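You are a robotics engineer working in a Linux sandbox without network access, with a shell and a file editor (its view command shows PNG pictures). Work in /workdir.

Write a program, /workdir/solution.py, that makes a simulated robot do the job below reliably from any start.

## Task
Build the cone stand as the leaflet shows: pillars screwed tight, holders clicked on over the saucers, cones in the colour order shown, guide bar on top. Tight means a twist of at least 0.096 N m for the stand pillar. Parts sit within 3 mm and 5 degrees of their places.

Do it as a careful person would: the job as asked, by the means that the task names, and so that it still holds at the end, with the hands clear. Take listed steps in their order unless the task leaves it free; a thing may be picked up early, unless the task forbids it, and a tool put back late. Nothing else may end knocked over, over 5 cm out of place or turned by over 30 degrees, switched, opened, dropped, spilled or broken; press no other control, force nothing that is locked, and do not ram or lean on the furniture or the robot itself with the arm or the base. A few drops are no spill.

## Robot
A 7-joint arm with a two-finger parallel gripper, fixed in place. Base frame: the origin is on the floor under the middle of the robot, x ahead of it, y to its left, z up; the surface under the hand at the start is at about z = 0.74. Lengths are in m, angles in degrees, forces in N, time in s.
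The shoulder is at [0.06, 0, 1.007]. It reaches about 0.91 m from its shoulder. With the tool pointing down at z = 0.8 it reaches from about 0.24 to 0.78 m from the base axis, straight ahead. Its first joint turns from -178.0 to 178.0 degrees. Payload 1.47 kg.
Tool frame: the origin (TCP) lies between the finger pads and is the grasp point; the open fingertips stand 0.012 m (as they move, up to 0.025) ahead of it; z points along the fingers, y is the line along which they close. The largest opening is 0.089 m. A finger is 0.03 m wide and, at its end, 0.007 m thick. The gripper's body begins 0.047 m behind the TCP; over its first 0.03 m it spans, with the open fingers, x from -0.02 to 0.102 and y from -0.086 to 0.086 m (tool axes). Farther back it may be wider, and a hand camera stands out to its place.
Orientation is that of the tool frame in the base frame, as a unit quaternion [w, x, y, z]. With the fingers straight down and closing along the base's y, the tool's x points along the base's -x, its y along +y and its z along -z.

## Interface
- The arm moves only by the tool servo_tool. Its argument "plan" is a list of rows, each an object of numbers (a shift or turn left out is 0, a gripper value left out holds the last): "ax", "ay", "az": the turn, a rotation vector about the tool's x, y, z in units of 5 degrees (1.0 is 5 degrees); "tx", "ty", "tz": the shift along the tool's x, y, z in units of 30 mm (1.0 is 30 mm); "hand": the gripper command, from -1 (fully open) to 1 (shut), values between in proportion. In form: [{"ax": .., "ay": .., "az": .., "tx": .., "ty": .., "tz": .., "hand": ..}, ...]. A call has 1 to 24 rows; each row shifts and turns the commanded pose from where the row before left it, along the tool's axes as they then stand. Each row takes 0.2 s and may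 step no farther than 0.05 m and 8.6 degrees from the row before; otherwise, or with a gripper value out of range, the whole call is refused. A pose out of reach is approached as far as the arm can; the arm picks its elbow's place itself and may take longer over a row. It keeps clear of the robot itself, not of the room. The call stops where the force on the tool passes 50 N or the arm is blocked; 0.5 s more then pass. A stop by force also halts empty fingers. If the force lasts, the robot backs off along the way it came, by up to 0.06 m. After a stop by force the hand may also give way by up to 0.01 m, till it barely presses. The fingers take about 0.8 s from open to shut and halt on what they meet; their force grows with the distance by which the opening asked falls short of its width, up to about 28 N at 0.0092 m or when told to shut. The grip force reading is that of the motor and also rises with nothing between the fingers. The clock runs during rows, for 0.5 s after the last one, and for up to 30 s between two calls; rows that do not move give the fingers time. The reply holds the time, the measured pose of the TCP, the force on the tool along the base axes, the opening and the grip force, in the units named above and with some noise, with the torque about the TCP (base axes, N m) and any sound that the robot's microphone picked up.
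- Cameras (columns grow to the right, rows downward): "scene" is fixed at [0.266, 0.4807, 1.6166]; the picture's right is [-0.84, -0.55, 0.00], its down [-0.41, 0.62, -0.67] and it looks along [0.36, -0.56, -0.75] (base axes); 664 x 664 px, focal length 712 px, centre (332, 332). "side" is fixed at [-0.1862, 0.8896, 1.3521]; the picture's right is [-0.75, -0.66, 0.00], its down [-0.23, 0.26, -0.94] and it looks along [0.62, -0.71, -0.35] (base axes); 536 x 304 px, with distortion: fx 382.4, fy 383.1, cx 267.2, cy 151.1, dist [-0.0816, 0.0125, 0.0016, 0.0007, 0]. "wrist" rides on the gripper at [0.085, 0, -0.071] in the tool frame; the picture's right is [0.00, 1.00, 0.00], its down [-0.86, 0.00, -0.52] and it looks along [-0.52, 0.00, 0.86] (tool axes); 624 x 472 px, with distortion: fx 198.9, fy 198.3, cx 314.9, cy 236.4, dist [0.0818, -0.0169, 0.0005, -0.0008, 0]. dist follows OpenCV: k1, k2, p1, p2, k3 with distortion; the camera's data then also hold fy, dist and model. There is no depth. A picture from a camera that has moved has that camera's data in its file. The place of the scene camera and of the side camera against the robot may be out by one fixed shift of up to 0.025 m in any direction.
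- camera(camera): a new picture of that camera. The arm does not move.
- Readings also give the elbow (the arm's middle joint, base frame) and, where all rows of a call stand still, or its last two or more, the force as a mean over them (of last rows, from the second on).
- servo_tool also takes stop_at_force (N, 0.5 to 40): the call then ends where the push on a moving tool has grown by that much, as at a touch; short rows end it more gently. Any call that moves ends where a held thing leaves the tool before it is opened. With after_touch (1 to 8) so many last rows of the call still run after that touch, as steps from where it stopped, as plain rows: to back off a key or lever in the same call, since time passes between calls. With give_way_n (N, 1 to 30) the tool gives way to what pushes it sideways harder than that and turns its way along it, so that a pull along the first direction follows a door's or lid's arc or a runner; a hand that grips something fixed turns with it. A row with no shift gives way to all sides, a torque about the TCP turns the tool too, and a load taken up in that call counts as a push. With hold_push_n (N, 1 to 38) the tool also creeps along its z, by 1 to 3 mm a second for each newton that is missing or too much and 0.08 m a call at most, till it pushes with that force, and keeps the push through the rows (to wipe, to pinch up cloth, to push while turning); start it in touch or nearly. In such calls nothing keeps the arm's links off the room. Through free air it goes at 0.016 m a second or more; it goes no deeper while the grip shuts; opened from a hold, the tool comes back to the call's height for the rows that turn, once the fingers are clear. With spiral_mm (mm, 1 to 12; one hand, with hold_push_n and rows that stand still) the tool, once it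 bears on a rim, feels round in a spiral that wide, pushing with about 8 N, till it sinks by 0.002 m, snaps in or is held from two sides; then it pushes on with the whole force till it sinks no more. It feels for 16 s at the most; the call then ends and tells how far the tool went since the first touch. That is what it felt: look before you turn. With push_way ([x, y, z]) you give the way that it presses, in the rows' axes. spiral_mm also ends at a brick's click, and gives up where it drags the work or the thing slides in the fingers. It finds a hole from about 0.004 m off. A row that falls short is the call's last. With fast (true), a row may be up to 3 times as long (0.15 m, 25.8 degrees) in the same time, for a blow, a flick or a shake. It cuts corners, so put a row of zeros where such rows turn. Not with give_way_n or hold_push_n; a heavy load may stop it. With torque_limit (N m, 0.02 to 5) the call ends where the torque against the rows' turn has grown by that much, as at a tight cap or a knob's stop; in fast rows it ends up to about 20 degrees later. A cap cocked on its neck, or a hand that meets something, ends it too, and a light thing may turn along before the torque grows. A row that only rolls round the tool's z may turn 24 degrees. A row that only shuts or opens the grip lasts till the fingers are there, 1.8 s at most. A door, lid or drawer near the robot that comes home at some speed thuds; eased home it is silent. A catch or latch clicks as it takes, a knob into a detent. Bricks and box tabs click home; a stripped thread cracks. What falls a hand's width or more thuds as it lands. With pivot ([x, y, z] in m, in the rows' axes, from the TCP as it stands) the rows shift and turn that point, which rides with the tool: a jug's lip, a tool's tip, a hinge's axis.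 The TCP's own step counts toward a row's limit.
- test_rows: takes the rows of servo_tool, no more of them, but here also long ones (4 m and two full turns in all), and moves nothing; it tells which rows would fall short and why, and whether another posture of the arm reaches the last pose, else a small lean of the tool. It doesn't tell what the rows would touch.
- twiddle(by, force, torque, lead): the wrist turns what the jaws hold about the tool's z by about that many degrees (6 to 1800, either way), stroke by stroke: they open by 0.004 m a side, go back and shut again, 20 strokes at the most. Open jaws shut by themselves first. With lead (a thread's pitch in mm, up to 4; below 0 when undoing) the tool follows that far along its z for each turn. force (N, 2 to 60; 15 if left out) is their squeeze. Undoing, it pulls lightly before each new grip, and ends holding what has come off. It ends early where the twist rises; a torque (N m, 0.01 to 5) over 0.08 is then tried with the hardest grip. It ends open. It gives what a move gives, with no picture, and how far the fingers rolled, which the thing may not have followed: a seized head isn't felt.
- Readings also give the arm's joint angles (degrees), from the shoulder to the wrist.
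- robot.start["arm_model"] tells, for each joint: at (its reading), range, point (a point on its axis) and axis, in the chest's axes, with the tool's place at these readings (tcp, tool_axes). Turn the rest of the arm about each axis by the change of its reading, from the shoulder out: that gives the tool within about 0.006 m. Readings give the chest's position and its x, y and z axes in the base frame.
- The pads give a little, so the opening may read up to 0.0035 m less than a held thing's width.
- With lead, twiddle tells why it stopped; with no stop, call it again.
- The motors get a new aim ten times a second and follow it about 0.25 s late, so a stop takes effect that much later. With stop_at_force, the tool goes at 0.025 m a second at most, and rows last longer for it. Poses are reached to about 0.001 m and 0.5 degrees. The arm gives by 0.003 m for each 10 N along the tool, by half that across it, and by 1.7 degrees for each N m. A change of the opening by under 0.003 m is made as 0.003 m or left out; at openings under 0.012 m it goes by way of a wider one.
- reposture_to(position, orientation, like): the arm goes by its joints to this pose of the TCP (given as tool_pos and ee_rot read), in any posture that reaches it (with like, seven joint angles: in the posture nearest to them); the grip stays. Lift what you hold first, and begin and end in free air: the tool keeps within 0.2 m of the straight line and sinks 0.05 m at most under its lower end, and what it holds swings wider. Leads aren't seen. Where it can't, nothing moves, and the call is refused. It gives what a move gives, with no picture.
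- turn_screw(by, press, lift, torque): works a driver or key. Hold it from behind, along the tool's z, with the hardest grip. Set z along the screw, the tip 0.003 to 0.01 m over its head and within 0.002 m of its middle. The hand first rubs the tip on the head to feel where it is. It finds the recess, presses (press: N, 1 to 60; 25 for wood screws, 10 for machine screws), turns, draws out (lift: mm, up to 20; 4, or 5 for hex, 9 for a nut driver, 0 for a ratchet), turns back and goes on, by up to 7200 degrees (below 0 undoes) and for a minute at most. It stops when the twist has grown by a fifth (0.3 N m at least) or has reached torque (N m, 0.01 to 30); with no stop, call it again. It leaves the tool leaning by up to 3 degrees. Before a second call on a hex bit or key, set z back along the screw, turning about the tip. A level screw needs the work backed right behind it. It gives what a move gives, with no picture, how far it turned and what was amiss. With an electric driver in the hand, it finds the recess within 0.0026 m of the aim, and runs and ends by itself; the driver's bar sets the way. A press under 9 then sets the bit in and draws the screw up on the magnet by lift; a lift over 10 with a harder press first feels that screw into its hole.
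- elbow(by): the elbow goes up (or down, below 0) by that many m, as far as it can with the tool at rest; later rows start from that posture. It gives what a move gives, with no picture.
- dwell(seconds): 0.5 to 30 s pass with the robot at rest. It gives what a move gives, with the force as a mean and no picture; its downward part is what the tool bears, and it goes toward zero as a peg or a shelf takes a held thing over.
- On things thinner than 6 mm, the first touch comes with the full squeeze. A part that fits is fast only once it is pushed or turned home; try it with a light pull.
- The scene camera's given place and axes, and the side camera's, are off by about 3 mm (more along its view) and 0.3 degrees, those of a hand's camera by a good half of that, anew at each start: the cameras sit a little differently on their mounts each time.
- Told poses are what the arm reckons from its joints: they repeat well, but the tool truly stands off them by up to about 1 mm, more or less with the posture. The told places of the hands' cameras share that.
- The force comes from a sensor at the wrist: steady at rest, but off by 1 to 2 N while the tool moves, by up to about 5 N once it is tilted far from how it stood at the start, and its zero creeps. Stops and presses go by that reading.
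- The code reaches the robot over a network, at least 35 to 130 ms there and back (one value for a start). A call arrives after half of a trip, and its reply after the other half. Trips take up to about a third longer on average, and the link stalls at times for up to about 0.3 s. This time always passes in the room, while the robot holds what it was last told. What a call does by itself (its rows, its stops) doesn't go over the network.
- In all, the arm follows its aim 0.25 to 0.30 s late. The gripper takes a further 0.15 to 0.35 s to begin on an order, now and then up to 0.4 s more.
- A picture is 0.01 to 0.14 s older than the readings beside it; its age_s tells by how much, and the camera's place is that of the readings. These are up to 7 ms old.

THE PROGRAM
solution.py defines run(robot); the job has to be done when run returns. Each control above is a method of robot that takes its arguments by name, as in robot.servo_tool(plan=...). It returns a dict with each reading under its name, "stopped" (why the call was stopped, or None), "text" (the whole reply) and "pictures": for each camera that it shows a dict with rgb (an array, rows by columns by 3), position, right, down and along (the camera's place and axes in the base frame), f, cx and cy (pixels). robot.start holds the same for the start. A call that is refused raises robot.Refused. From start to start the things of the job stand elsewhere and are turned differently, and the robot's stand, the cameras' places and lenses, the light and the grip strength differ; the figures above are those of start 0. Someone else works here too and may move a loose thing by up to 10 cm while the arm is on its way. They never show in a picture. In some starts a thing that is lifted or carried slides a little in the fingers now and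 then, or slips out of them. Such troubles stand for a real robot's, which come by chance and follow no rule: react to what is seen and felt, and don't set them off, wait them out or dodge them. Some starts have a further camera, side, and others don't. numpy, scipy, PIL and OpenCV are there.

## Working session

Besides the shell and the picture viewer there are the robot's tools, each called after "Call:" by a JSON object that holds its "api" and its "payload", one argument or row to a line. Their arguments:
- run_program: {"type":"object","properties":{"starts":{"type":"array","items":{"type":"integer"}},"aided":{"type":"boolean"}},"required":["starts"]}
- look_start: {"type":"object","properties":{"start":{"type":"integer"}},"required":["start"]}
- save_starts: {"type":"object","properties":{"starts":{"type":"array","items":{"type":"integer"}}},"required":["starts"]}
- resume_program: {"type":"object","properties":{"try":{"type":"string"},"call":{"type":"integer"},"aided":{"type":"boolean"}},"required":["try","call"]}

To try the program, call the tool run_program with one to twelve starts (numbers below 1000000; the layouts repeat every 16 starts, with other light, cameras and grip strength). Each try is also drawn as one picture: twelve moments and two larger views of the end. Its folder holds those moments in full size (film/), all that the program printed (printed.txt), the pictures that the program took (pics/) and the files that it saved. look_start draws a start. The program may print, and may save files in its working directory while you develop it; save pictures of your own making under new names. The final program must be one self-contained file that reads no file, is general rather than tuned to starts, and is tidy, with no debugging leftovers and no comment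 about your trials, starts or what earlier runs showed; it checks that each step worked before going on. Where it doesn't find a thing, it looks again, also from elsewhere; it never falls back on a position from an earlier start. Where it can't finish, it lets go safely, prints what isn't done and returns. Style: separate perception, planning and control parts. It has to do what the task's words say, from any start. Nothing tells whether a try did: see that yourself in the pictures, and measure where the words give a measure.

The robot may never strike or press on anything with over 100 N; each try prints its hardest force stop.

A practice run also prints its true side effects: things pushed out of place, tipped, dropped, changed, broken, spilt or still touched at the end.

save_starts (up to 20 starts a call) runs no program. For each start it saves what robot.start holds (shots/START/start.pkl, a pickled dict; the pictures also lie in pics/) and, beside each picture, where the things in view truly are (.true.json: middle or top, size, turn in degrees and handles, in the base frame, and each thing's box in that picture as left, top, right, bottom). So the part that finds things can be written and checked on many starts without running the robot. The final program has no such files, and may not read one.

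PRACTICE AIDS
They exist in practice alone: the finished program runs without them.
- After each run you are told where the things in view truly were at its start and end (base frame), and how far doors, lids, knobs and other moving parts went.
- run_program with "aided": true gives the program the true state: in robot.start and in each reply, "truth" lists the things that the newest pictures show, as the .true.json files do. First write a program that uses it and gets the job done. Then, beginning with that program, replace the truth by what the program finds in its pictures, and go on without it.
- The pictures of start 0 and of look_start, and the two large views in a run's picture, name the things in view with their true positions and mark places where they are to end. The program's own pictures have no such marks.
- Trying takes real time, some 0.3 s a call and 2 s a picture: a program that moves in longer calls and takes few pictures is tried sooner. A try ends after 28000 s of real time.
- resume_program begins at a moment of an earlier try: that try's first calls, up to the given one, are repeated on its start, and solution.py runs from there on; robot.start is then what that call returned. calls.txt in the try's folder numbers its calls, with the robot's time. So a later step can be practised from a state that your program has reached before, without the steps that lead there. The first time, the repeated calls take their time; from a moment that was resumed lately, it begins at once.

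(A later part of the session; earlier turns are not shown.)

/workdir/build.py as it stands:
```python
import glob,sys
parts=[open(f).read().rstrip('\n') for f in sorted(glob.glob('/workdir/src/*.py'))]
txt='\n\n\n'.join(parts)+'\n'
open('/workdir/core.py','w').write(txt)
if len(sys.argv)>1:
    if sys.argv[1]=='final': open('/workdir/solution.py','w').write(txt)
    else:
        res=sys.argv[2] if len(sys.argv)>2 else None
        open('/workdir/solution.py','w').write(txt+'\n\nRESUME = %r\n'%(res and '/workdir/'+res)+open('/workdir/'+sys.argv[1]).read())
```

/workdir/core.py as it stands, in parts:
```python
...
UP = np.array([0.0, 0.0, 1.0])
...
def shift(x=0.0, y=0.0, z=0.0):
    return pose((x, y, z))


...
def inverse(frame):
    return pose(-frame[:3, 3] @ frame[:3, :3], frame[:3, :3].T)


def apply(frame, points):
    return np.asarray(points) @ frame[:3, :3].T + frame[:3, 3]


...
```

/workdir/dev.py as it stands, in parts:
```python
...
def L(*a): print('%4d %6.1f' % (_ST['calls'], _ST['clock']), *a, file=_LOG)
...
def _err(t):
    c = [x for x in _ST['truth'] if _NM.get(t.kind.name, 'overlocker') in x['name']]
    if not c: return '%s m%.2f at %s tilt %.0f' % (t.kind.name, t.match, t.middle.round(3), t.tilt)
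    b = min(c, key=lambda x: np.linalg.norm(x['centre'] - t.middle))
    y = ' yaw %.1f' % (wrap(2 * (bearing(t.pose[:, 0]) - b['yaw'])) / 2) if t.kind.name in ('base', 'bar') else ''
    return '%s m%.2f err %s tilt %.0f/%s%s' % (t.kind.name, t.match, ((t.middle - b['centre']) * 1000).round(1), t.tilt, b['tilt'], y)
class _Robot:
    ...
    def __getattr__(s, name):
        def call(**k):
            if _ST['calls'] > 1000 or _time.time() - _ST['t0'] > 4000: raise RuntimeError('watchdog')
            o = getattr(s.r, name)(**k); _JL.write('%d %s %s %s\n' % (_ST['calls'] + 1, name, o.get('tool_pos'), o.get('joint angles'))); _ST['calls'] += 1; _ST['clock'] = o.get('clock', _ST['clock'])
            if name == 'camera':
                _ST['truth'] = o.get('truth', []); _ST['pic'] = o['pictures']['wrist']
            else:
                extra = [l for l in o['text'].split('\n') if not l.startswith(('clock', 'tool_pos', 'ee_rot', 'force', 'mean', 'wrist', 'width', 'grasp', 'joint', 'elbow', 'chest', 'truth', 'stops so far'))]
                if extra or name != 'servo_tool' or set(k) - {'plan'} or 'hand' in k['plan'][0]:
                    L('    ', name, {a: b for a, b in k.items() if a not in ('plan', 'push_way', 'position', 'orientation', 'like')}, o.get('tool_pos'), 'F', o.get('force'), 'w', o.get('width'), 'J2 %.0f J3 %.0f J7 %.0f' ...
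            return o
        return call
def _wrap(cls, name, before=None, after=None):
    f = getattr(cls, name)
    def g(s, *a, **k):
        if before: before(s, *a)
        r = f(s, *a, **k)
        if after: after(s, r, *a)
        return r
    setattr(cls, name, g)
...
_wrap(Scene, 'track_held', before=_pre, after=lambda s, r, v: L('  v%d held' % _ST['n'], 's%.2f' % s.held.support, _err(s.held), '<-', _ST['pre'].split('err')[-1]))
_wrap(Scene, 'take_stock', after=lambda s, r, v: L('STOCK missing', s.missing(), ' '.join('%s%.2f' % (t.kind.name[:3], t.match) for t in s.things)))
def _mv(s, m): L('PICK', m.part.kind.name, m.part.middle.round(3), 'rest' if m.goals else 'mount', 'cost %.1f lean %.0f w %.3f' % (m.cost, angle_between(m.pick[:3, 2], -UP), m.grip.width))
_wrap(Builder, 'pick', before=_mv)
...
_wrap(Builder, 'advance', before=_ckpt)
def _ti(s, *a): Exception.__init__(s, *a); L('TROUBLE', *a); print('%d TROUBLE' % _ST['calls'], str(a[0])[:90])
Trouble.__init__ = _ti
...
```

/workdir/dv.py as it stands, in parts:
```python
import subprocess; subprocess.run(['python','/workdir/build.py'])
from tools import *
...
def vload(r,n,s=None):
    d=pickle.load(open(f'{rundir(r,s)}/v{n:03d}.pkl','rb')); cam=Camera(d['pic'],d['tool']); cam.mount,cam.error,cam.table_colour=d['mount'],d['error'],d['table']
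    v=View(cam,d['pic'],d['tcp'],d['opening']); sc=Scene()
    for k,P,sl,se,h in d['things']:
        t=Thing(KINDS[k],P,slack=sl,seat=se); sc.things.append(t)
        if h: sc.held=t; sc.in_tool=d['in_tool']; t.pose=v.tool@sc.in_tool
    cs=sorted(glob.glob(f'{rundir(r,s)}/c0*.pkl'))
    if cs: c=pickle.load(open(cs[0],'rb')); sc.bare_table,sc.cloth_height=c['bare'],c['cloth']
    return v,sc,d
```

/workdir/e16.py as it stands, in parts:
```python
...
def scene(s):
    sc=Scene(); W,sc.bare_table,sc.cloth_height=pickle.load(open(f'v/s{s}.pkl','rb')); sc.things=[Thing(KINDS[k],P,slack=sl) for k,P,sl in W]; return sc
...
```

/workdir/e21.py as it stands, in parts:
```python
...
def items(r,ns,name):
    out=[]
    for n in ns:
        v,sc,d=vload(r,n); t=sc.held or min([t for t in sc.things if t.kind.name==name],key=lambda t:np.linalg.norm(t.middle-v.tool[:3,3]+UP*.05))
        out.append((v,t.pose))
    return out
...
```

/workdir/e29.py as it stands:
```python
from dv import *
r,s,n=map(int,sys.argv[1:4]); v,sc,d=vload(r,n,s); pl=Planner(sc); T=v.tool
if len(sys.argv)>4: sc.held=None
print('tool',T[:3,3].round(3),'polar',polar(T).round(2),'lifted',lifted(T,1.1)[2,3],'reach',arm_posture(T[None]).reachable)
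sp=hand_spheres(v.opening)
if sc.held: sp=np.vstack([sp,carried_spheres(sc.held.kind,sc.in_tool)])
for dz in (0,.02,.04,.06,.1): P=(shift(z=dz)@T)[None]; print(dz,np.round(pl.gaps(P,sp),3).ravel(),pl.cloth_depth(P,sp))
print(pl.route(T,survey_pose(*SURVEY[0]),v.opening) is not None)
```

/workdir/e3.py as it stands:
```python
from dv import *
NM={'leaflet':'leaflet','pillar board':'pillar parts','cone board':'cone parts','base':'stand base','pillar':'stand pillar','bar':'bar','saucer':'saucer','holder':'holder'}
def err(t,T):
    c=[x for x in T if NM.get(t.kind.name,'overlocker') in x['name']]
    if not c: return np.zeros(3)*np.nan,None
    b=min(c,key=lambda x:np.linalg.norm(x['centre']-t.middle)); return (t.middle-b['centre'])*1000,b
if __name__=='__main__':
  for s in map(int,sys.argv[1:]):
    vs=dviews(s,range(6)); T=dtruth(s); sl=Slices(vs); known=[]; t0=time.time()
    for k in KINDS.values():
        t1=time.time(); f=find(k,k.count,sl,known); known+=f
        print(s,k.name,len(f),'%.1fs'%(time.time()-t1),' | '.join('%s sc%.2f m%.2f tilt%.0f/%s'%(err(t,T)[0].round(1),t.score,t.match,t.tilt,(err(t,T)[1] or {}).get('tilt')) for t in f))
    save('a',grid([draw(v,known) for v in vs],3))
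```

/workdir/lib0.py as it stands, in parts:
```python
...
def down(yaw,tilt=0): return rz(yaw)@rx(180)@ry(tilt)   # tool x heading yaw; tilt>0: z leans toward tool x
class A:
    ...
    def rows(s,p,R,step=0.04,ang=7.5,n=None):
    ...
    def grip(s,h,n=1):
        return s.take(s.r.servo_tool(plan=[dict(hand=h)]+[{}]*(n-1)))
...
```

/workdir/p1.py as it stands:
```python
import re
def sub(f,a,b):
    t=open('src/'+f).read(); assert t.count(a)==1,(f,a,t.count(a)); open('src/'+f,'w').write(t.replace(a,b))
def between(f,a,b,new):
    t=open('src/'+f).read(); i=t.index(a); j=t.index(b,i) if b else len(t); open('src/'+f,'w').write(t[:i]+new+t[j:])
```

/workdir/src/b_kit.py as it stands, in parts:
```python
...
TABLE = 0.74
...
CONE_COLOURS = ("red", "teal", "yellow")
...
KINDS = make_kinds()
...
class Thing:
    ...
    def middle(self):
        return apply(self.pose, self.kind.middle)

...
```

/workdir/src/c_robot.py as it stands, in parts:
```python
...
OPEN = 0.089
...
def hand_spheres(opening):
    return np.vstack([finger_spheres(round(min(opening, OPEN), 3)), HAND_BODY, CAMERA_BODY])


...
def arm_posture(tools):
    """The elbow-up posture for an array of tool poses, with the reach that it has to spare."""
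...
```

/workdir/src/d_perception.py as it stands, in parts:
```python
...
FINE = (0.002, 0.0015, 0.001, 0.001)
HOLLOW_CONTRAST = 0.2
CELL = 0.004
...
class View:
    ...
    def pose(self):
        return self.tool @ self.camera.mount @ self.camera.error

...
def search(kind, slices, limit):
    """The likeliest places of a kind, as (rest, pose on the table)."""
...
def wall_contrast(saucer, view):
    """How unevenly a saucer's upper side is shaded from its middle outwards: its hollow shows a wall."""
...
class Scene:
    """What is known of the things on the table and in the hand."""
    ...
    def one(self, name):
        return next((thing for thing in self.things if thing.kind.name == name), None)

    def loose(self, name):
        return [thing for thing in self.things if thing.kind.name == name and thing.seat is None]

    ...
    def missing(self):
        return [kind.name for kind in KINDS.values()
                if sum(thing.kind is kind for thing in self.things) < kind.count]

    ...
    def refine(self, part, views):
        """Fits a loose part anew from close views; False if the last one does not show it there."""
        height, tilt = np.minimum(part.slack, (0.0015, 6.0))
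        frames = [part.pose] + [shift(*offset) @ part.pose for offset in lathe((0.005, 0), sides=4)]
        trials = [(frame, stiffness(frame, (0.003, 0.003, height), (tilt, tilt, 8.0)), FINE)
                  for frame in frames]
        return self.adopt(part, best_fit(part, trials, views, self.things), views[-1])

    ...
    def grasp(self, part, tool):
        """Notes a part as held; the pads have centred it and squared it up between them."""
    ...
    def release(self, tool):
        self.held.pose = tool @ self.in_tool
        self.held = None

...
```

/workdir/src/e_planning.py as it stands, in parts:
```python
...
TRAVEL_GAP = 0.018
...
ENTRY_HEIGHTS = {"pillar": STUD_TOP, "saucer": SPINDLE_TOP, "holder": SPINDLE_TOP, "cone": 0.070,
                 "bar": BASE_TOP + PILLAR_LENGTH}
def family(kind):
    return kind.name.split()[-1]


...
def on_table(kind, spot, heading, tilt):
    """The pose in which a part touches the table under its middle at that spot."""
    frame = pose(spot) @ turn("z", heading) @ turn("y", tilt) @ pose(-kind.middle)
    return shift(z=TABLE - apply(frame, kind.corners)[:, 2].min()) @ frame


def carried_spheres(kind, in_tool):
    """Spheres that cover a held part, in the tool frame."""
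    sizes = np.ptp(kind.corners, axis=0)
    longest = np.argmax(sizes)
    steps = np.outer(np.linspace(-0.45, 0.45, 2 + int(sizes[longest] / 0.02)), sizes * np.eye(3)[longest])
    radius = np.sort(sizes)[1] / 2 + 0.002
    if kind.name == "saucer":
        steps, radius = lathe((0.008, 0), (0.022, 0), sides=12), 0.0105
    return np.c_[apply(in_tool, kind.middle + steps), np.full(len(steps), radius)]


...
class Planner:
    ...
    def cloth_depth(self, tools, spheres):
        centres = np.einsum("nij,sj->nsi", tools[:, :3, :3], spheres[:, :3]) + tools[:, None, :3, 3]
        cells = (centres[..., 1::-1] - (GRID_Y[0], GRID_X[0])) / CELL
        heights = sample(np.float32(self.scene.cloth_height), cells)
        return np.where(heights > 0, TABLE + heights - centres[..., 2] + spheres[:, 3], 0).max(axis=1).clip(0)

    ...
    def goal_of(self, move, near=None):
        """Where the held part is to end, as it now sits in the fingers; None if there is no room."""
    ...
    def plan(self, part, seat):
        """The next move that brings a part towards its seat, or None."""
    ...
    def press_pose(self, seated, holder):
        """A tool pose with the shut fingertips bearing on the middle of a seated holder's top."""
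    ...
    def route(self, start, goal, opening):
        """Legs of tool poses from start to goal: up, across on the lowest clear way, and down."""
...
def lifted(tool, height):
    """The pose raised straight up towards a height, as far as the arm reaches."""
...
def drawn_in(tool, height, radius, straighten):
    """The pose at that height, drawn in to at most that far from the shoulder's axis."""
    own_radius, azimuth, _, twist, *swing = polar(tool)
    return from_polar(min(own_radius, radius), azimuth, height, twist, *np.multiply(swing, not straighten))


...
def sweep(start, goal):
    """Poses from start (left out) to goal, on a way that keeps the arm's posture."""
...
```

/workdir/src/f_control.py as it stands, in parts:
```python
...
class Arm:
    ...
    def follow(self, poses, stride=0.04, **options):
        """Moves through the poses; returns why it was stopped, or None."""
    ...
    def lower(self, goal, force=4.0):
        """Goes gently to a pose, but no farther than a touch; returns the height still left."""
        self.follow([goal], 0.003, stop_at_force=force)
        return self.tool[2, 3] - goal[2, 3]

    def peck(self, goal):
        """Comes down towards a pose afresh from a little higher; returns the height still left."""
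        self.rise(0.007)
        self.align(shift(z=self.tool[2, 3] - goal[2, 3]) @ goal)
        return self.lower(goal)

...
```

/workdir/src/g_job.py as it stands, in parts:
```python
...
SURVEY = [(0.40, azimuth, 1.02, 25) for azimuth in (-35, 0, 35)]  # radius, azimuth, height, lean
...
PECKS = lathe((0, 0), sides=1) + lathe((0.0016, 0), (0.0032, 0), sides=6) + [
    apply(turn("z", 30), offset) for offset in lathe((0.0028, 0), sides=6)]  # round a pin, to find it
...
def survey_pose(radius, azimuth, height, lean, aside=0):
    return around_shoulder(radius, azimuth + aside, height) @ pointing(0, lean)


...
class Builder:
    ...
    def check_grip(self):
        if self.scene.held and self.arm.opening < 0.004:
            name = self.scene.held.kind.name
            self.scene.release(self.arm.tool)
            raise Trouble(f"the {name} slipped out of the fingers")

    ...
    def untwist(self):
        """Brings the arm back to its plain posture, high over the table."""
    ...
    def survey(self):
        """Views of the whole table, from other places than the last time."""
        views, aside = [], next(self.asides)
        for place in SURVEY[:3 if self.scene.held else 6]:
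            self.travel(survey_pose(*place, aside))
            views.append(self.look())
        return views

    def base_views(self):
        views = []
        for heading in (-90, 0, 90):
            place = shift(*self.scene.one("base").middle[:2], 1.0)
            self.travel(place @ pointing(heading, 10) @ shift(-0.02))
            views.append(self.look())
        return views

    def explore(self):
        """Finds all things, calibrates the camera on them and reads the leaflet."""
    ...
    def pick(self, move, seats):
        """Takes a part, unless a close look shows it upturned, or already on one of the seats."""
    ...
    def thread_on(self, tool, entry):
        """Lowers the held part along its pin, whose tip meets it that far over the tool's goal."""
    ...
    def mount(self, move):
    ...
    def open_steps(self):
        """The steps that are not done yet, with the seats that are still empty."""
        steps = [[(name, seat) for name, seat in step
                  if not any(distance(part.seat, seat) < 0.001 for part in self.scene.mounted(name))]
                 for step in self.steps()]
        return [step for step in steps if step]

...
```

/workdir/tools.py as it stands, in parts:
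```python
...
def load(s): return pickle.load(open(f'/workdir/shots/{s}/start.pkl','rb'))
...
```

```bash
cd /workdir; cat > p2.py <<'E'
from p1 import *
f='g_job.py'
between(f,'    def thread_on','    def mount','''    def thread_on(self, tool, entry, lead_in):
        """Lowers the held part along its pin, whose tip meets it at entry over the tool's goal."""
        goal, on_pin = shift(z=-0.003) @ tool, 0.003 + (entry + lead_in) / 2
        left = self.arm.lower(goal)
        for count, offset in enumerate(PECKS):
            self.check_grip()
            if left < lead_in + 0.008 or (left < on_pin and count >= 2):
                break
            left = self.arm.peck(pose(offset) @ goal)
        return left < on_pin

    def find_stud(self, tool):
        """Pecks about with the held pillar till it sinks deeper than where it met the stud's top."""
        goal = shift(z=-0.003) @ tool
        top = self.arm.peck(goal @ shift(y=0.004))
        for offset in PECKS:
            self.check_grip()
            sunk = top - self.arm.peck(pose(offset) @ goal)
            if sunk > 0.003:
                return sunk < 0.0075  # any deeper, and it stands beside the stud
            top -= min(sunk, 0)
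        return False

''')
f='d_perception.py'
E
python p2.py
cat > p3.py <<'E'
t=open('dev.py').read()
t=t.replace("o = getattr(s.r, name)(**k); _JL","o = _drop(s, name, k) or getattr(s.r, name)(**k); _JL")
t=t.replace("def _wrap(cls","""_DROPPED = collections.Counter(); _RNG = []
def _drop(s, name, k):
    B = _ST.get('B')
    if not (B and B.scene.held and name == 'servo_tool' and set(k) == {'plan'} and len(k['plan']) > 7): return None
    if not _RNG: _RNG.append(np.random.default_rng(int(s.start['pictures']['wrist']['rgb'].sum()) + SEED))
    fam = family(B.scene.held.kind); p, most = DROP.get(fam, (0, 0))
    if _DROPPED[fam] >= most or _RNG[0].random() > p: return None
    _DROPPED[fam] += 1; n = int(_RNG[0].integers(1, len(k['plan']) - 1)); rows = [dict(r) for r in k['plan'][:n + 3]]
    rows[n]['hand'] = float(np.clip(1 - 2 * (B.arm.opening + 0.012) / OPEN, -1, 1))
    s.r.servo_tool(plan=rows); o = s.r.servo_tool(plan=[{'hand': 1.0}]); _ST['calls'] += 1
    L('DROPPED', B.scene.held.kind.name, o['tool_pos']); print(_ST['calls'], 'DROPPED', fam)
    return dict(o, stopped='test drop')
def _wrap(cls""")
t=t.replace("def _mv(s, m):","def _mv(s, m, *a):")
t=t.replace("_wrap(Scene, 'take_stock', after=lambda s, r, v: L('STOCK missing', s.missing(), ' '.join('%s%.2f' % (t.kind.name[:3], t.match) for t in s.things)))",
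"""def _stock(s, r, v, *a):
    L('STOCK v%d missing' % _ST['n'], s.missing(), ' '.join('%s%.2f' % (t.kind.name[:3], t.match) for t in s.things))
    for t in s.things:
        if t.kind.loose and t.seat is None and t is not s.held and (t.attitude != 'upright' and t.kind.name != 'holder' or t.match < 0.25): L('     ', _err(t), t.middle.round(3))
_wrap(Scene, 'take_stock', after=_stock)
_ts = Scene.tell_side
def _side(t, v): c = wall_contrast(t, v); r = _ts(t, v); L('  side', c and round(c, 2), r); return r
Scene.tell_side = staticmethod(_side)""")
t=t.replace("if _ST['calls'] > 1000 or _time.time() - _ST['t0'] > 4000","if _ST['calls'] > 1300 or _time.time() - _ST['t0'] > 4500")
t=t.replace("print('%d TROUBLE' % _ST['calls'], str(a[0])[:90])","'test drop' in a[0] or print('%d TROUBLE' % _ST['calls'], str(a[0])[:70])")
t=t.replace("if h: sc.held=t","if h: sc.held=t")
open('dev.py','w').write(t)
t=open('build.py').read()
t=t.replace("res=sys.argv[2] if len(sys.argv)>2 else None","import os; res=sys.argv[2] if len(sys.argv)>2 else None")
t=t.replace("'\\n\\nRESUME = %r\\n'%(res and '/workdir/'+res)","'\\n\\nRESUME = %r\\nDROP = %s\\nSEED = %s\\n'%(res and '/workdir/'+res,os.environ.get('DROP','{}'),os.environ.get('SEED','0'))")
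t=t.replace("+open('/workdir/'+sys.argv[1]).read())","+''.join(open('/workdir/'+f).read() for f in sys.argv[1].split(',')))")
open('build.py','w').write(t)
t=open('dv.py').read()
t=t.replace("sc.in_tool=d['in_tool'];","sc.in_tool=sc.as_grasped=d['in_tool'];")
open('dv.py','w').write(t)
E
python p3.py; sed -i 's/\.reachable/.spare/' e29.py; python build.py; grep -n "v[0-9]* held" runs/024_start6/log.txt | tail -1 | cut -c1-60;  ls runs/024_start9/v*.pkl | tail -1; python e29.py 24 5 124; python e29.py 24 6 $(ls runs/024_start6/v*.pkl | tail -1 | grep -oP '\d+(?=.pkl)' | sed 's/^0*//')
```

```text
73: 107  386.8   v31 held s0.23 saucer m0.23 err [ 0.2  0.3 
runs/024_start9/v037.pkl
tool [ 0.618 -0.456  0.794] polar [ 7.200e-01 -3.924e+01  7.900e-01  3.913e+01 -1.000e-02 -0.000e+00
  0.000e+00] lifted 0.7942 reach [0.0043367]
0 [0.015 0.05 ] [0.]
0.02 [0.035 0.05 ] [0.]
0.04 [0.064 0.05 ] [0.]
0.06 [-1.    0.05] [0.]
0.1 [-1.    0.05] [0.]
True
tool [0.712 0.3   0.805] polar [ 0.72 24.72  0.8   0.06 -0.    0.    0.  ] lifted 0.805 reach [0.00483915]
0 [0.025 0.038] [0.]
0.02 [0.054 0.048] [0.]
0.04 [-1.    0.05] [0.]
0.06 [-1.    0.05] [0.]
0.1 [-1.    0.05] [0.]
True
```

```bash
cd /workdir; cat > e33.py <<'E'
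from dv import *
import re
out=[]
for r in sorted(glob.glob('runs/02[0124]_*')):
    R,s=int(r[5:8]),int(r.split('start')[1]); last=None
    for l in open(r+'/log.txt'):
        m=re.search(r'v(\d+) refine True saucer.*tilt \d+/(\d+)',l)
        if m and last==int(m[1])-1:
            try: v,sc,d=vload(R,int(m[1]),s)
            except Exception as e: continue
            t=min((t for t in sc.things if t.kind.name=='saucer' and t.seat is None),key=lambda t:np.linalg.norm(t.middle-v.tool[:3,3]))
            sc.refine(t,[v]); out.append((round(float(wall_contrast(t,v)),2),int(m[2]),R,s,int(m[1])))
        if m: last=int(m[1])
print(sorted(out))
E
python e33.py
```

```text
[(0.07, 160, 24, 10, 63), (0.4, 0, 20, 7, 24), (0.77, 16, 22, 4, 36), (0.86, 16, 24, 5, 56), (0.89, 0, 21, 2, 48), (0.95, 0, 20, 7, 44), (1.01, 0, 20, 7, 32), (1.07, 0, 22, 0, 30), (1.1, 0, 20, 1, 24), (1.11, 0, 21, 7, 36), (1.11, 0, 24, 5, 44), (1.11, 0, 24, 8, 37), (1.12, 0, 21, 0, 30), (1.12, 0, 21, 2, 42), (1.14, 0, 24, 10, 34), (1.18, 0, 24, 11, 36), (1.23, 0, 24, 5, 50), (1.25, 0, 21, 7, 30), (1.25, 0, 24, 10, 48), (1.26, 0, 24, 9, 24), (1.27, 0, 20, 1, 30), (1.27, 0, 24, 8, 25), (1.28, 0, 21, 3, 24), (1.29, 0, 21, 3, 36), (1.3, 0, 20, 2, 36), (1.3, 17, 21, 0, 36), (1.31, 0, 20, 7, 38), (1.33, 0, 24, 9, 30), (1.34, 0, 21, 0, 24), (1.34, 0, 22, 4, 24), (1.35, 0, 24, 10, 40), (1.36, 0, 21, 2, 36), (1.36, 0, 22, 0, 24), (1.36, 0, 24, 11, 30), (1.37, 17, 22, 0, 44), (1.38, 0, 21, 7, 24), (1.38, 0, 24, 9, 36), (1.39, 0, 21, 2, 30), (1.4, 0, 20, 2, 30), (1.4, 0, 24, 8, 31), (1.41, 0, 24, 11, 24), (1.45, 0, 24, 6, 24), (1.47, 0, 20, 1, 41), (1.47, 0, 22, 4, 30), (1.48, 0, 24, 6, 30), (1.5, 0, 20, 2, 24), (1.5, 0, 21, 3, 30), (1.51, 0, 24, 10, 57), (1.52, 0, 21, 2, 24)]
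```

```bash
cd /workdir; sed -i 's/HOLLOW_CONTRAST = 0.2$/HOLLOW_CONTRAST = 0.25/' src/d_perception.py; cat e8.py; ls *.pkl v/*.pkl 2>/dev/null | head
```

```text
from dv import *
import e3
for s in map(int,sys.argv[1:]):
    vs=dviews(s,range(9)); T=dtruth(s); t0=time.time(); sc=Scene(); sc.take_stock(vs[:6]); sc.calibrate(vs); sc.take_stock(vs)
    e,b=e3.err(sc.one('base'),T)
    print('S',s,'%.0fs'%(time.time()-t0),sc.missing(),'base',e.round(1),'yaw %.1f'%wrap(bearing(sc.one('base').pose[:,0])-b['yaw']),''.join(c[0] for c in read_colour_order(sc.one('leaflet'),vs) or '?'),'minmatch',' '.join('%s%.2f'%(k[:3],min(t.match for t in sc.things if k in t.kind.name)) for k in('leaf','board','bar','saucer','holder',' cone','pillar')))
    for t in sc.things[1:]:
        e,b=e3.err(t,T)
        if np.abs(e[:2]).max()>2.2 or (abs(e[2])>2.2 and 'board' not in t.kind.name) or abs(t.tilt-b['tilt'])>4.5 or t.match<.2: print('   ',t.kind.name,e.round(1),'m%.2f tilt %.0f/%d'%(t.match,t.tilt,b['tilt']))
    pickle.dump(([(t.kind.name,t.pose,t.slack) for t in sc.things],sc.bare_table,sc.cloth_height),open(f'v/s{s}.pkl','wb'))
v/cal.pkl
v/s0.pkl
v/s1.pkl
v/s10.pkl
v/s11.pkl
v/s12.pkl
v/s13.pkl
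v/s14.pkl
v/s15.pkl
v/s2.pkl
```

```bash
cd /workdir; cat > e34.py <<'E'
from dv import *
def scene(s):
    th,b,c=pickle.load(open(f'v/s{s}.pkl','rb')); sc=Scene(); sc.things=[Thing(KINDS[k],P,slack=sl) for k,P,sl in th]; sc.bare_table,sc.cloth_height=b,c; return sc
def builder(sc):
    B=Builder.__new__(Builder); B.scene=sc; B.planner=Planner(sc); B.colours=list(CONE_COLOURS); return B
def simulate(B,tool,log,most=40):
    sc,pl=B.scene,B.planner; hs=[]
    for _ in range(most):
        if not B.open_steps(): return True
        seats=B.open_steps()[0]; first={n:s for n,s in seats[::-1]}
        ms=[pl.plan(p,s) for n,s in first.items() for p in sc.loose(n)]
        if not any(ms): log.append('NO PLAN '+seats[0][0]); return False
        m=min(filter(None,ms),key=lambda m:m.cost); p=m.part
        if pl.route(tool,lifted(m.pick,m.pick[2,3]+.11),m.opening) is None: log.append('NO ROUTE to'); return False
        p.pose=m.pick@m.grip.in_tool; sc.grasp(p,m.pick); goal=pl.goal_of(m)
        if goal is None: log.append('NO GOAL'); return False
        t=goal@inverse(sc.in_tool); nm=family(p.kind); e=0 if m.goals else ENTRY_HEIGHTS[nm]-m.seat[2,3]
        legs=pl.route(lifted(m.pick,m.pick[2,3]+.04),lifted(t,t[2,3]+e+.035),m.grip.width)
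        if legs is None: log.append('NO ROUTE'); return False
        low=max(apply(x@sc.in_tool,p.kind.corners)[:,2].min() for l in legs for x in l)-TABLE
        log.append('%s%s%.1f^%d'%(nm[:3],'*' if m.goals else '',m.cost,low*100))
        sc.release(t); p.pose=goal; tool=lifted(t,t[2,3]+.07)
        if not m.goals:
            p.seat=inverse(sc.one('base').pose)@goal
            if nm=='holder' and pl.press_pose(goal,p) is None: log.append('NO PRESS'); return False
        elif nm=='saucer' and 45<p.tilt<135: p.pose=on_table(p.kind,p.middle*(1,1,0)+UP*TABLE,0,0)
if __name__=='__main__':
  for s in map(int,sys.argv[1:]):
    log=[]; t0=time.time(); ok=simulate(builder(scene(s)),survey_pose(*SURVEY[0]),log); print(s,ok,'%.0fs'%(time.time()-t0),' '.join(log),flush=True)
E
python build.py; (python e34.py 0 1 2 3 4 5 6 7 > a.log 2>&1 &  python e34.py 8 9 10 11 12 13 14 15 > b.log 2>&1; wait); cat a.log b.log
```

```text
0 True 21s pil0.0^8 pil1.6^5 sau1.8^22 sau1.3^10 sau1.8^22 hol*4.2^4 hol0.8^18 hol*3.6^4 hol0.2^10 hol*5.0^6 hol0.8^18 con0.2^12 con0.7^24 con0.7^24 bar0.6^23
1 True 21s pil0.0^5 pil1.6^8 sau1.8^22 sau1.2^10 sau1.8^22 hol*3.6^6 hol0.8^18 hol*4.4^6 hol0.2^10 hol*4.4^13 hol0.8^18 con0.7^24 con0.7^22 con*3.4^7 con0.2^12 bar0.6^23
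2 True 23s pil0.0^5 pil1.0^5 sau1.8^22 sau1.1^14 sau1.8^22 hol*5.0^4 hol*3.4^5 hol0.8^18 hol*5.1^5 hol*3.4^5 hol0.2^10 hol*5.1^4 hol*3.4^5 hol0.6^12 con0.2^12 con0.6^24 con*5.8^5 con*3.3^8 con0.7^24 bar0.1^23
3 True 26s pil0.0^5 pil0.5^6 sau1.8^22 sau1.2^10 sau1.7^22 hol*3.6^6 hol0.8^18 hol*5.1^15 hol*3.4^3 hol0.2^10 hol*5.3^4 hol*3.5^3 hol0.8^18 con0.1^12 con0.7^24 con*6.5^5 con*3.1^8 con0.7^24 bar0.2^23
4 True 24s pil0.0^8 pil0.5^5 sau1.8^22 sau1.3^16 sau1.9^22 hol*3.9^3 hol0.8^18 hol*5.1^7 hol*3.4^5 hol0.2^10 hol*5.3^4 hol*3.4^5 hol0.8^18 con0.7^24 con1.1^24 con*3.4^7 con0.2^12 bar0.2^23
5 True 22s pil0.0^6 pil1.6^6 sau1.8^22 sau1.2^12 sau2.2^22 hol*3.6^6 hol0.6^10 hol*5.0^3 hol*3.5^5 hol0.2^10 hol*5.0^4 hol*3.4^5 hol0.8^18 con0.2^12 con0.6^24 con0.8^24 bar0.5^23
6 True 21s pil0.0^5 pil0.5^6 sau1.8^22 sau1.2^12 sau1.9^22 hol*3.9^5 hol0.7^12 hol*4.0^6 hol0.2^12 hol*5.2^4 hol*3.6^3 hol0.9^18 con0.8^22 con1.7^22 con*3.3^7 con0.2^16 bar0.1^23
7 True 23s pil0.0^6 pil0.5^5 sau1.8^22 sau1.1^12 sau1.8^22 hol*3.7^4 hol0.8^18 hol*3.6^7 hol0.2^10 hol*5.5^4 hol*3.4^5 hol0.6^10 con0.2^12 con1.4^24 con*4.6^8 con0.6^24 bar0.1^23
8 True 23s pil0.0^8 pil1.0^5 sau1.8^22 sau1.2^10 sau1.8^22 hol*5.0^4 hol*3.6^3 hol0.8^18 hol*6.3^5 hol*3.6^5 hol0.2^10 hol*6.7^3 hol*3.6^5 hol0.8^18 con0.7^22 con0.7^24 con*3.3^7 con0.2^12 bar0.2^23
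9 True 23s pil0.0^8 pil1.0^6 sau1.6^22 sau1.2^10 sau1.8^22 hol*3.7^5 hol0.8^18 hol*5.0^4 hol*3.4^5 hol0.2^10 hol*5.9^23 hol*3.4^3 hol0.8^18 con0.7^24 con0.7^25 con*3.5^7 con0.2^12 bar0.2^23
10 True 18s pil0.0^5 pil0.5^5 sau1.8^22 sau1.1^12 sau1.8^22 hol*3.8^5 hol0.8^18 hol*4.0^4 hol0.2^10 hol*5.1^5 hol*3.4^5 hol0.6^10 con0.2^12 con0.5^24 con1.5^22 bar0.1^23
11 True 23s pil0.0^6 pil0.5^6 sau1.8^22 sau1.3^10 sau1.8^22 hol*3.7^4 hol0.6^10 hol*3.6^4 hol0.2^10 hol*5.1^4 hol*3.4^5 hol0.8^18 con0.2^12 con0.7^22 con0.7^24 bar0.1^23
12 True 19s pil0.0^5 pil0.5^6 sau1.8^22 sau1.2^12 sau2.0^22 hol*3.8^5 hol0.7^12 hol*4.0^4 hol0.2^12 hol*4.2^4 hol0.9^18 con0.2^12 con0.8^22 con1.1^22 bar0.1^23
13 True 23s pil0.0^5 pil1.6^6 sau1.8^22 sau1.1^12 sau1.9^22 hol*3.6^4 hol0.8^18 hol*5.0^4 hol*3.5^5 hol0.2^12 hol*5.1^5 hol*3.5^5 hol0.7^12 con0.2^12 con0.6^22 con*5.8^5 con*3.1^8 con0.7^24 bar0.5^23
14 True 23s pil0.0^6 pil1.0^5 sau1.8^22 sau1.2^14 sau1.6^22 hol*4.2^4 hol0.6^10 hol*3.8^6 hol0.2^12 hol*5.3^15 hol0.8^18 con0.2^12 con0.7^24 con*6.6^5 con*3.3^8 con0.5^24 bar0.2^23
15 True 22s pil0.0^6 pil0.5^5 sau1.8^22 sau1.1^14 sau1.8^22 hol*4.0^4 hol0.8^18 hol*4.9^5 hol0.2^10 hol*4.1^5 hol0.6^12 con0.2^12 con1.4^24 con*5.7^4 con*3.3^8 con0.6^24 bar0.1^23
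```

```bash
cd /workdir; cat > p2.py <<'E'
from p1 import *
f='e_planning.py'
between(f,'    def route','def lifted','''    def clearance(self, tools, spheres):
        return np.minimum(*self.gaps(tools, spheres)) - self.cloth_depth(tools, spheres)

    def detours(self, start, goal):
        """Ways up, across and down, as (cost, stops), the cheapest first."""
        options = []
        for height in np.arange(min(start[2, 3], goal[2, 3]), 1.2, 0.02):
            ends = [lifted(end, height) for end in (start, goal)]
            for inward, straighten in itertools.product((1.0, 0.62, 0.52, 0.42, 0.32), (False, True)):
                vias = [drawn_in(end, max(height, end[2, 3]), inward, straighten) for end in ends]
                stops = [start, ends[0], *vias, ends[1], goal]
                cost = sum(map(distance, stops, stops[1:])) + 0.4 * straighten + 0.5 * height
                if self.scene.held:  # it is carried low, and not along the table's edge
                    cost += 4 * height + 3 * max(0.36 - min(via[0, 3] for via in vias), 0)
                options.append((cost, stops))
        return sorted(options, key=lambda option: option[0])

    def route(self, start, goal, opening):
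        """Legs of tool poses on the cheapest clear way from start to goal, or None."""
        spheres, ends = hand_spheres(opening), np.array([start, goal])
        if self.scene.held:
            spheres = np.vstack([spheres, carried_spheres(self.scene.held.kind, self.scene.in_tool)])
        end_gaps = self.clearance(ends, spheres).clip(-0.012) - 0.001
        best, least = None, np.inf
        for cost, stops in self.detours(start, goal):
            if cost >= least:
                break
            legs = [sweep(a, b) for a, b in zip(stops, stops[1:])]
            poses = np.array([stops[1]] + legs[1] + legs[2] + legs[3])
            if (np.abs(np.diff(arm_posture(poses).last_joint)) < 40).all():
                ranges = np.linalg.norm(poses[:, None, :3, 3] - ends[:, :3, 3], axis=2)
                needed = (end_gaps + 0.15 * ranges).min(axis=1).clip(None, TRAVEL_GAP / 3)
                gaps = np.where(ranges[:, 0] < 0.002, TRAVEL_GAP, self.clearance(poses, spheres))
                cost += 0.1 * np.square(1 - gaps.clip(None, TRAVEL_GAP) / TRAVEL_GAP).sum()
                if (gaps > needed).all() and cost < least:
                    best, least = [leg for leg in legs if leg], cost
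        return best


''')
E
python p2.py; python build.py;  (python e34.py 0 1 2 3 4 5 6 7 > a.log 2>&1 &  python e34.py 8 9 10 11 12 13 14 15 > b.log 2>&1; wait); cat a.log b.log | sed -E 's/([a-z*]+)[0-9.]+\^/\1/g'
```

```text
0 True 19s pil8 pil5 sau14 sau10 sau12 hol*4 hol10 hol*4 hol10 hol*3 hol10 con10 con10 con10 bar23
1 True 18s pil5 pil5 sau12 sau10 sau12 hol*4 hol10 hol*4 hol10 hol*3 hol10 con10 con10 con*5 con10 bar23
2 True 20s pil5 pil5 sau10 sau10 sau12 hol*4 hol*3 hol10 hol*4 hol*3 hol10 hol*4 hol*3 hol10 con10 con10 con*4 con*4 con10 bar23
3 True 22s pil5 pil5 sau12 sau10 sau12 hol*3 hol10 hol*11 hol*3 hol10 hol*4 hol*3 hol10 con10 con10 con*3 con*4 con10 bar23
4 True 21s pil8 pil5 sau14 sau12 sau12 hol*3 hol10 hol*5 hol*3 hol10 hol*4 hol*3 hol10 con10 con10 con*7 con10 bar23
5 True 20s pil5 pil5 sau10 sau10 sau10 hol*4 hol10 hol*3 hol*3 hol10 hol*4 hol*3 hol10 con10 con16 con10 bar23
6 True 17s pil5 pil6 sau10 sau10 sau10 hol*4 hol10 hol*4 hol10 hol*4 hol*3 hol10 con10 con10 con*4 con10 bar23
7 True 16s pil5 pil5 sau10 sau10 sau10 hol*4 hol10 hol*5 hol10 hol*4 hol*3 hol10 con10 con10 con*6 con10 bar23
8 True 20s pil5 pil5 sau12 sau10 sau10 hol*4 hol*3 hol10 hol*3 hol*3 hol10 hol*3 hol*3 hol10 con10 con10 con*5 con10 bar23
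9 True 19s pil5 pil5 sau12 sau10 sau12 hol*3 hol10 hol*4 hol*3 hol10 hol*5 hol*3 hol10 con10 con10 con*7 con10 bar23
10 True 16s pil5 pil5 sau10 sau10 sau10 hol*3 hol10 hol*4 hol10 hol*4 hol*3 hol10 con10 con10 con10 bar23
11 True 20s pil5 pil5 sau22 sau10 sau12 hol*4 hol10 hol*4 hol10 hol*4 hol*3 hol10 con10 con12 con10 bar23
12 True 16s pil5 pil5 sau10 sau10 sau10 hol*4 hol10 hol*4 hol10 hol*4 hol10 con10 con10 con10 bar23
13 True 18s pil5 pil5 sau10 sau10 sau10 hol*3 hol10 hol*4 hol*3 hol10 hol*3 hol*3 hol10 con10 con10 con*4 con*4 con10 bar23
14 True 19s pil5 pil5 sau12 sau10 sau20 hol*4 hol10 hol*4 hol10 hol*11 hol10 con10 con10 con*5 con*4 con10 bar23
15 True 18s pil5 pil5 sau10 sau10 sau10 hol*4 hol10 hol*4 hol10 hol*3 hol10 con10 con10 con*4 con*6 con10 bar23
```

```bash
cd /workdir; cat > p2.py <<'E'
from p1 import *
f='e_planning.py'
sub(f,'''    steps = np.outer(np.linspace(-0.45, 0.45, 2 + int(sizes[longest] / 0.02)), sizes * np.eye(3)[longest])
''','''    shares = np.linspace(-0.55 if kind.name == "pillar" else -0.45, 0.45, 2 + int(sizes.max() / 0.018))
    steps = np.outer(shares, sizes * np.eye(3)[longest])
''')
sub(f,'"""Spheres that cover a held part, in the tool frame."""','"""Spheres that cover a held part, in the tool frame; a pillar gets room to slide down."""')
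E
python p2.py; cat > dev_pil.py <<'E'
def _build(B):
    B.explore()
    for k in range(2):
        seats = B.open_steps()[0][k:]
        part = B.scene.loose('pillar')[0]
        try:
            B.pick(B.planner.plan(part, seats[0][1]), seats); B.mount(B.move)
        except Trouble: pass
        if B.scene.held: B.scene.release(B.arm.tool)
        B.scene.things.remove(part)
        B.arm.follow([lifted(B.arm.tool, 1.0)], 0.02)
    L('FINAL from v%d' % (_ST['n'] + 1)); B.untwist(); B.survey(); B.base_views()
Builder.build = _build
E
DROP="{'pillar':(1,2)}" python build.py dev.py,dev_pil.py
```

```text
(no output)
```

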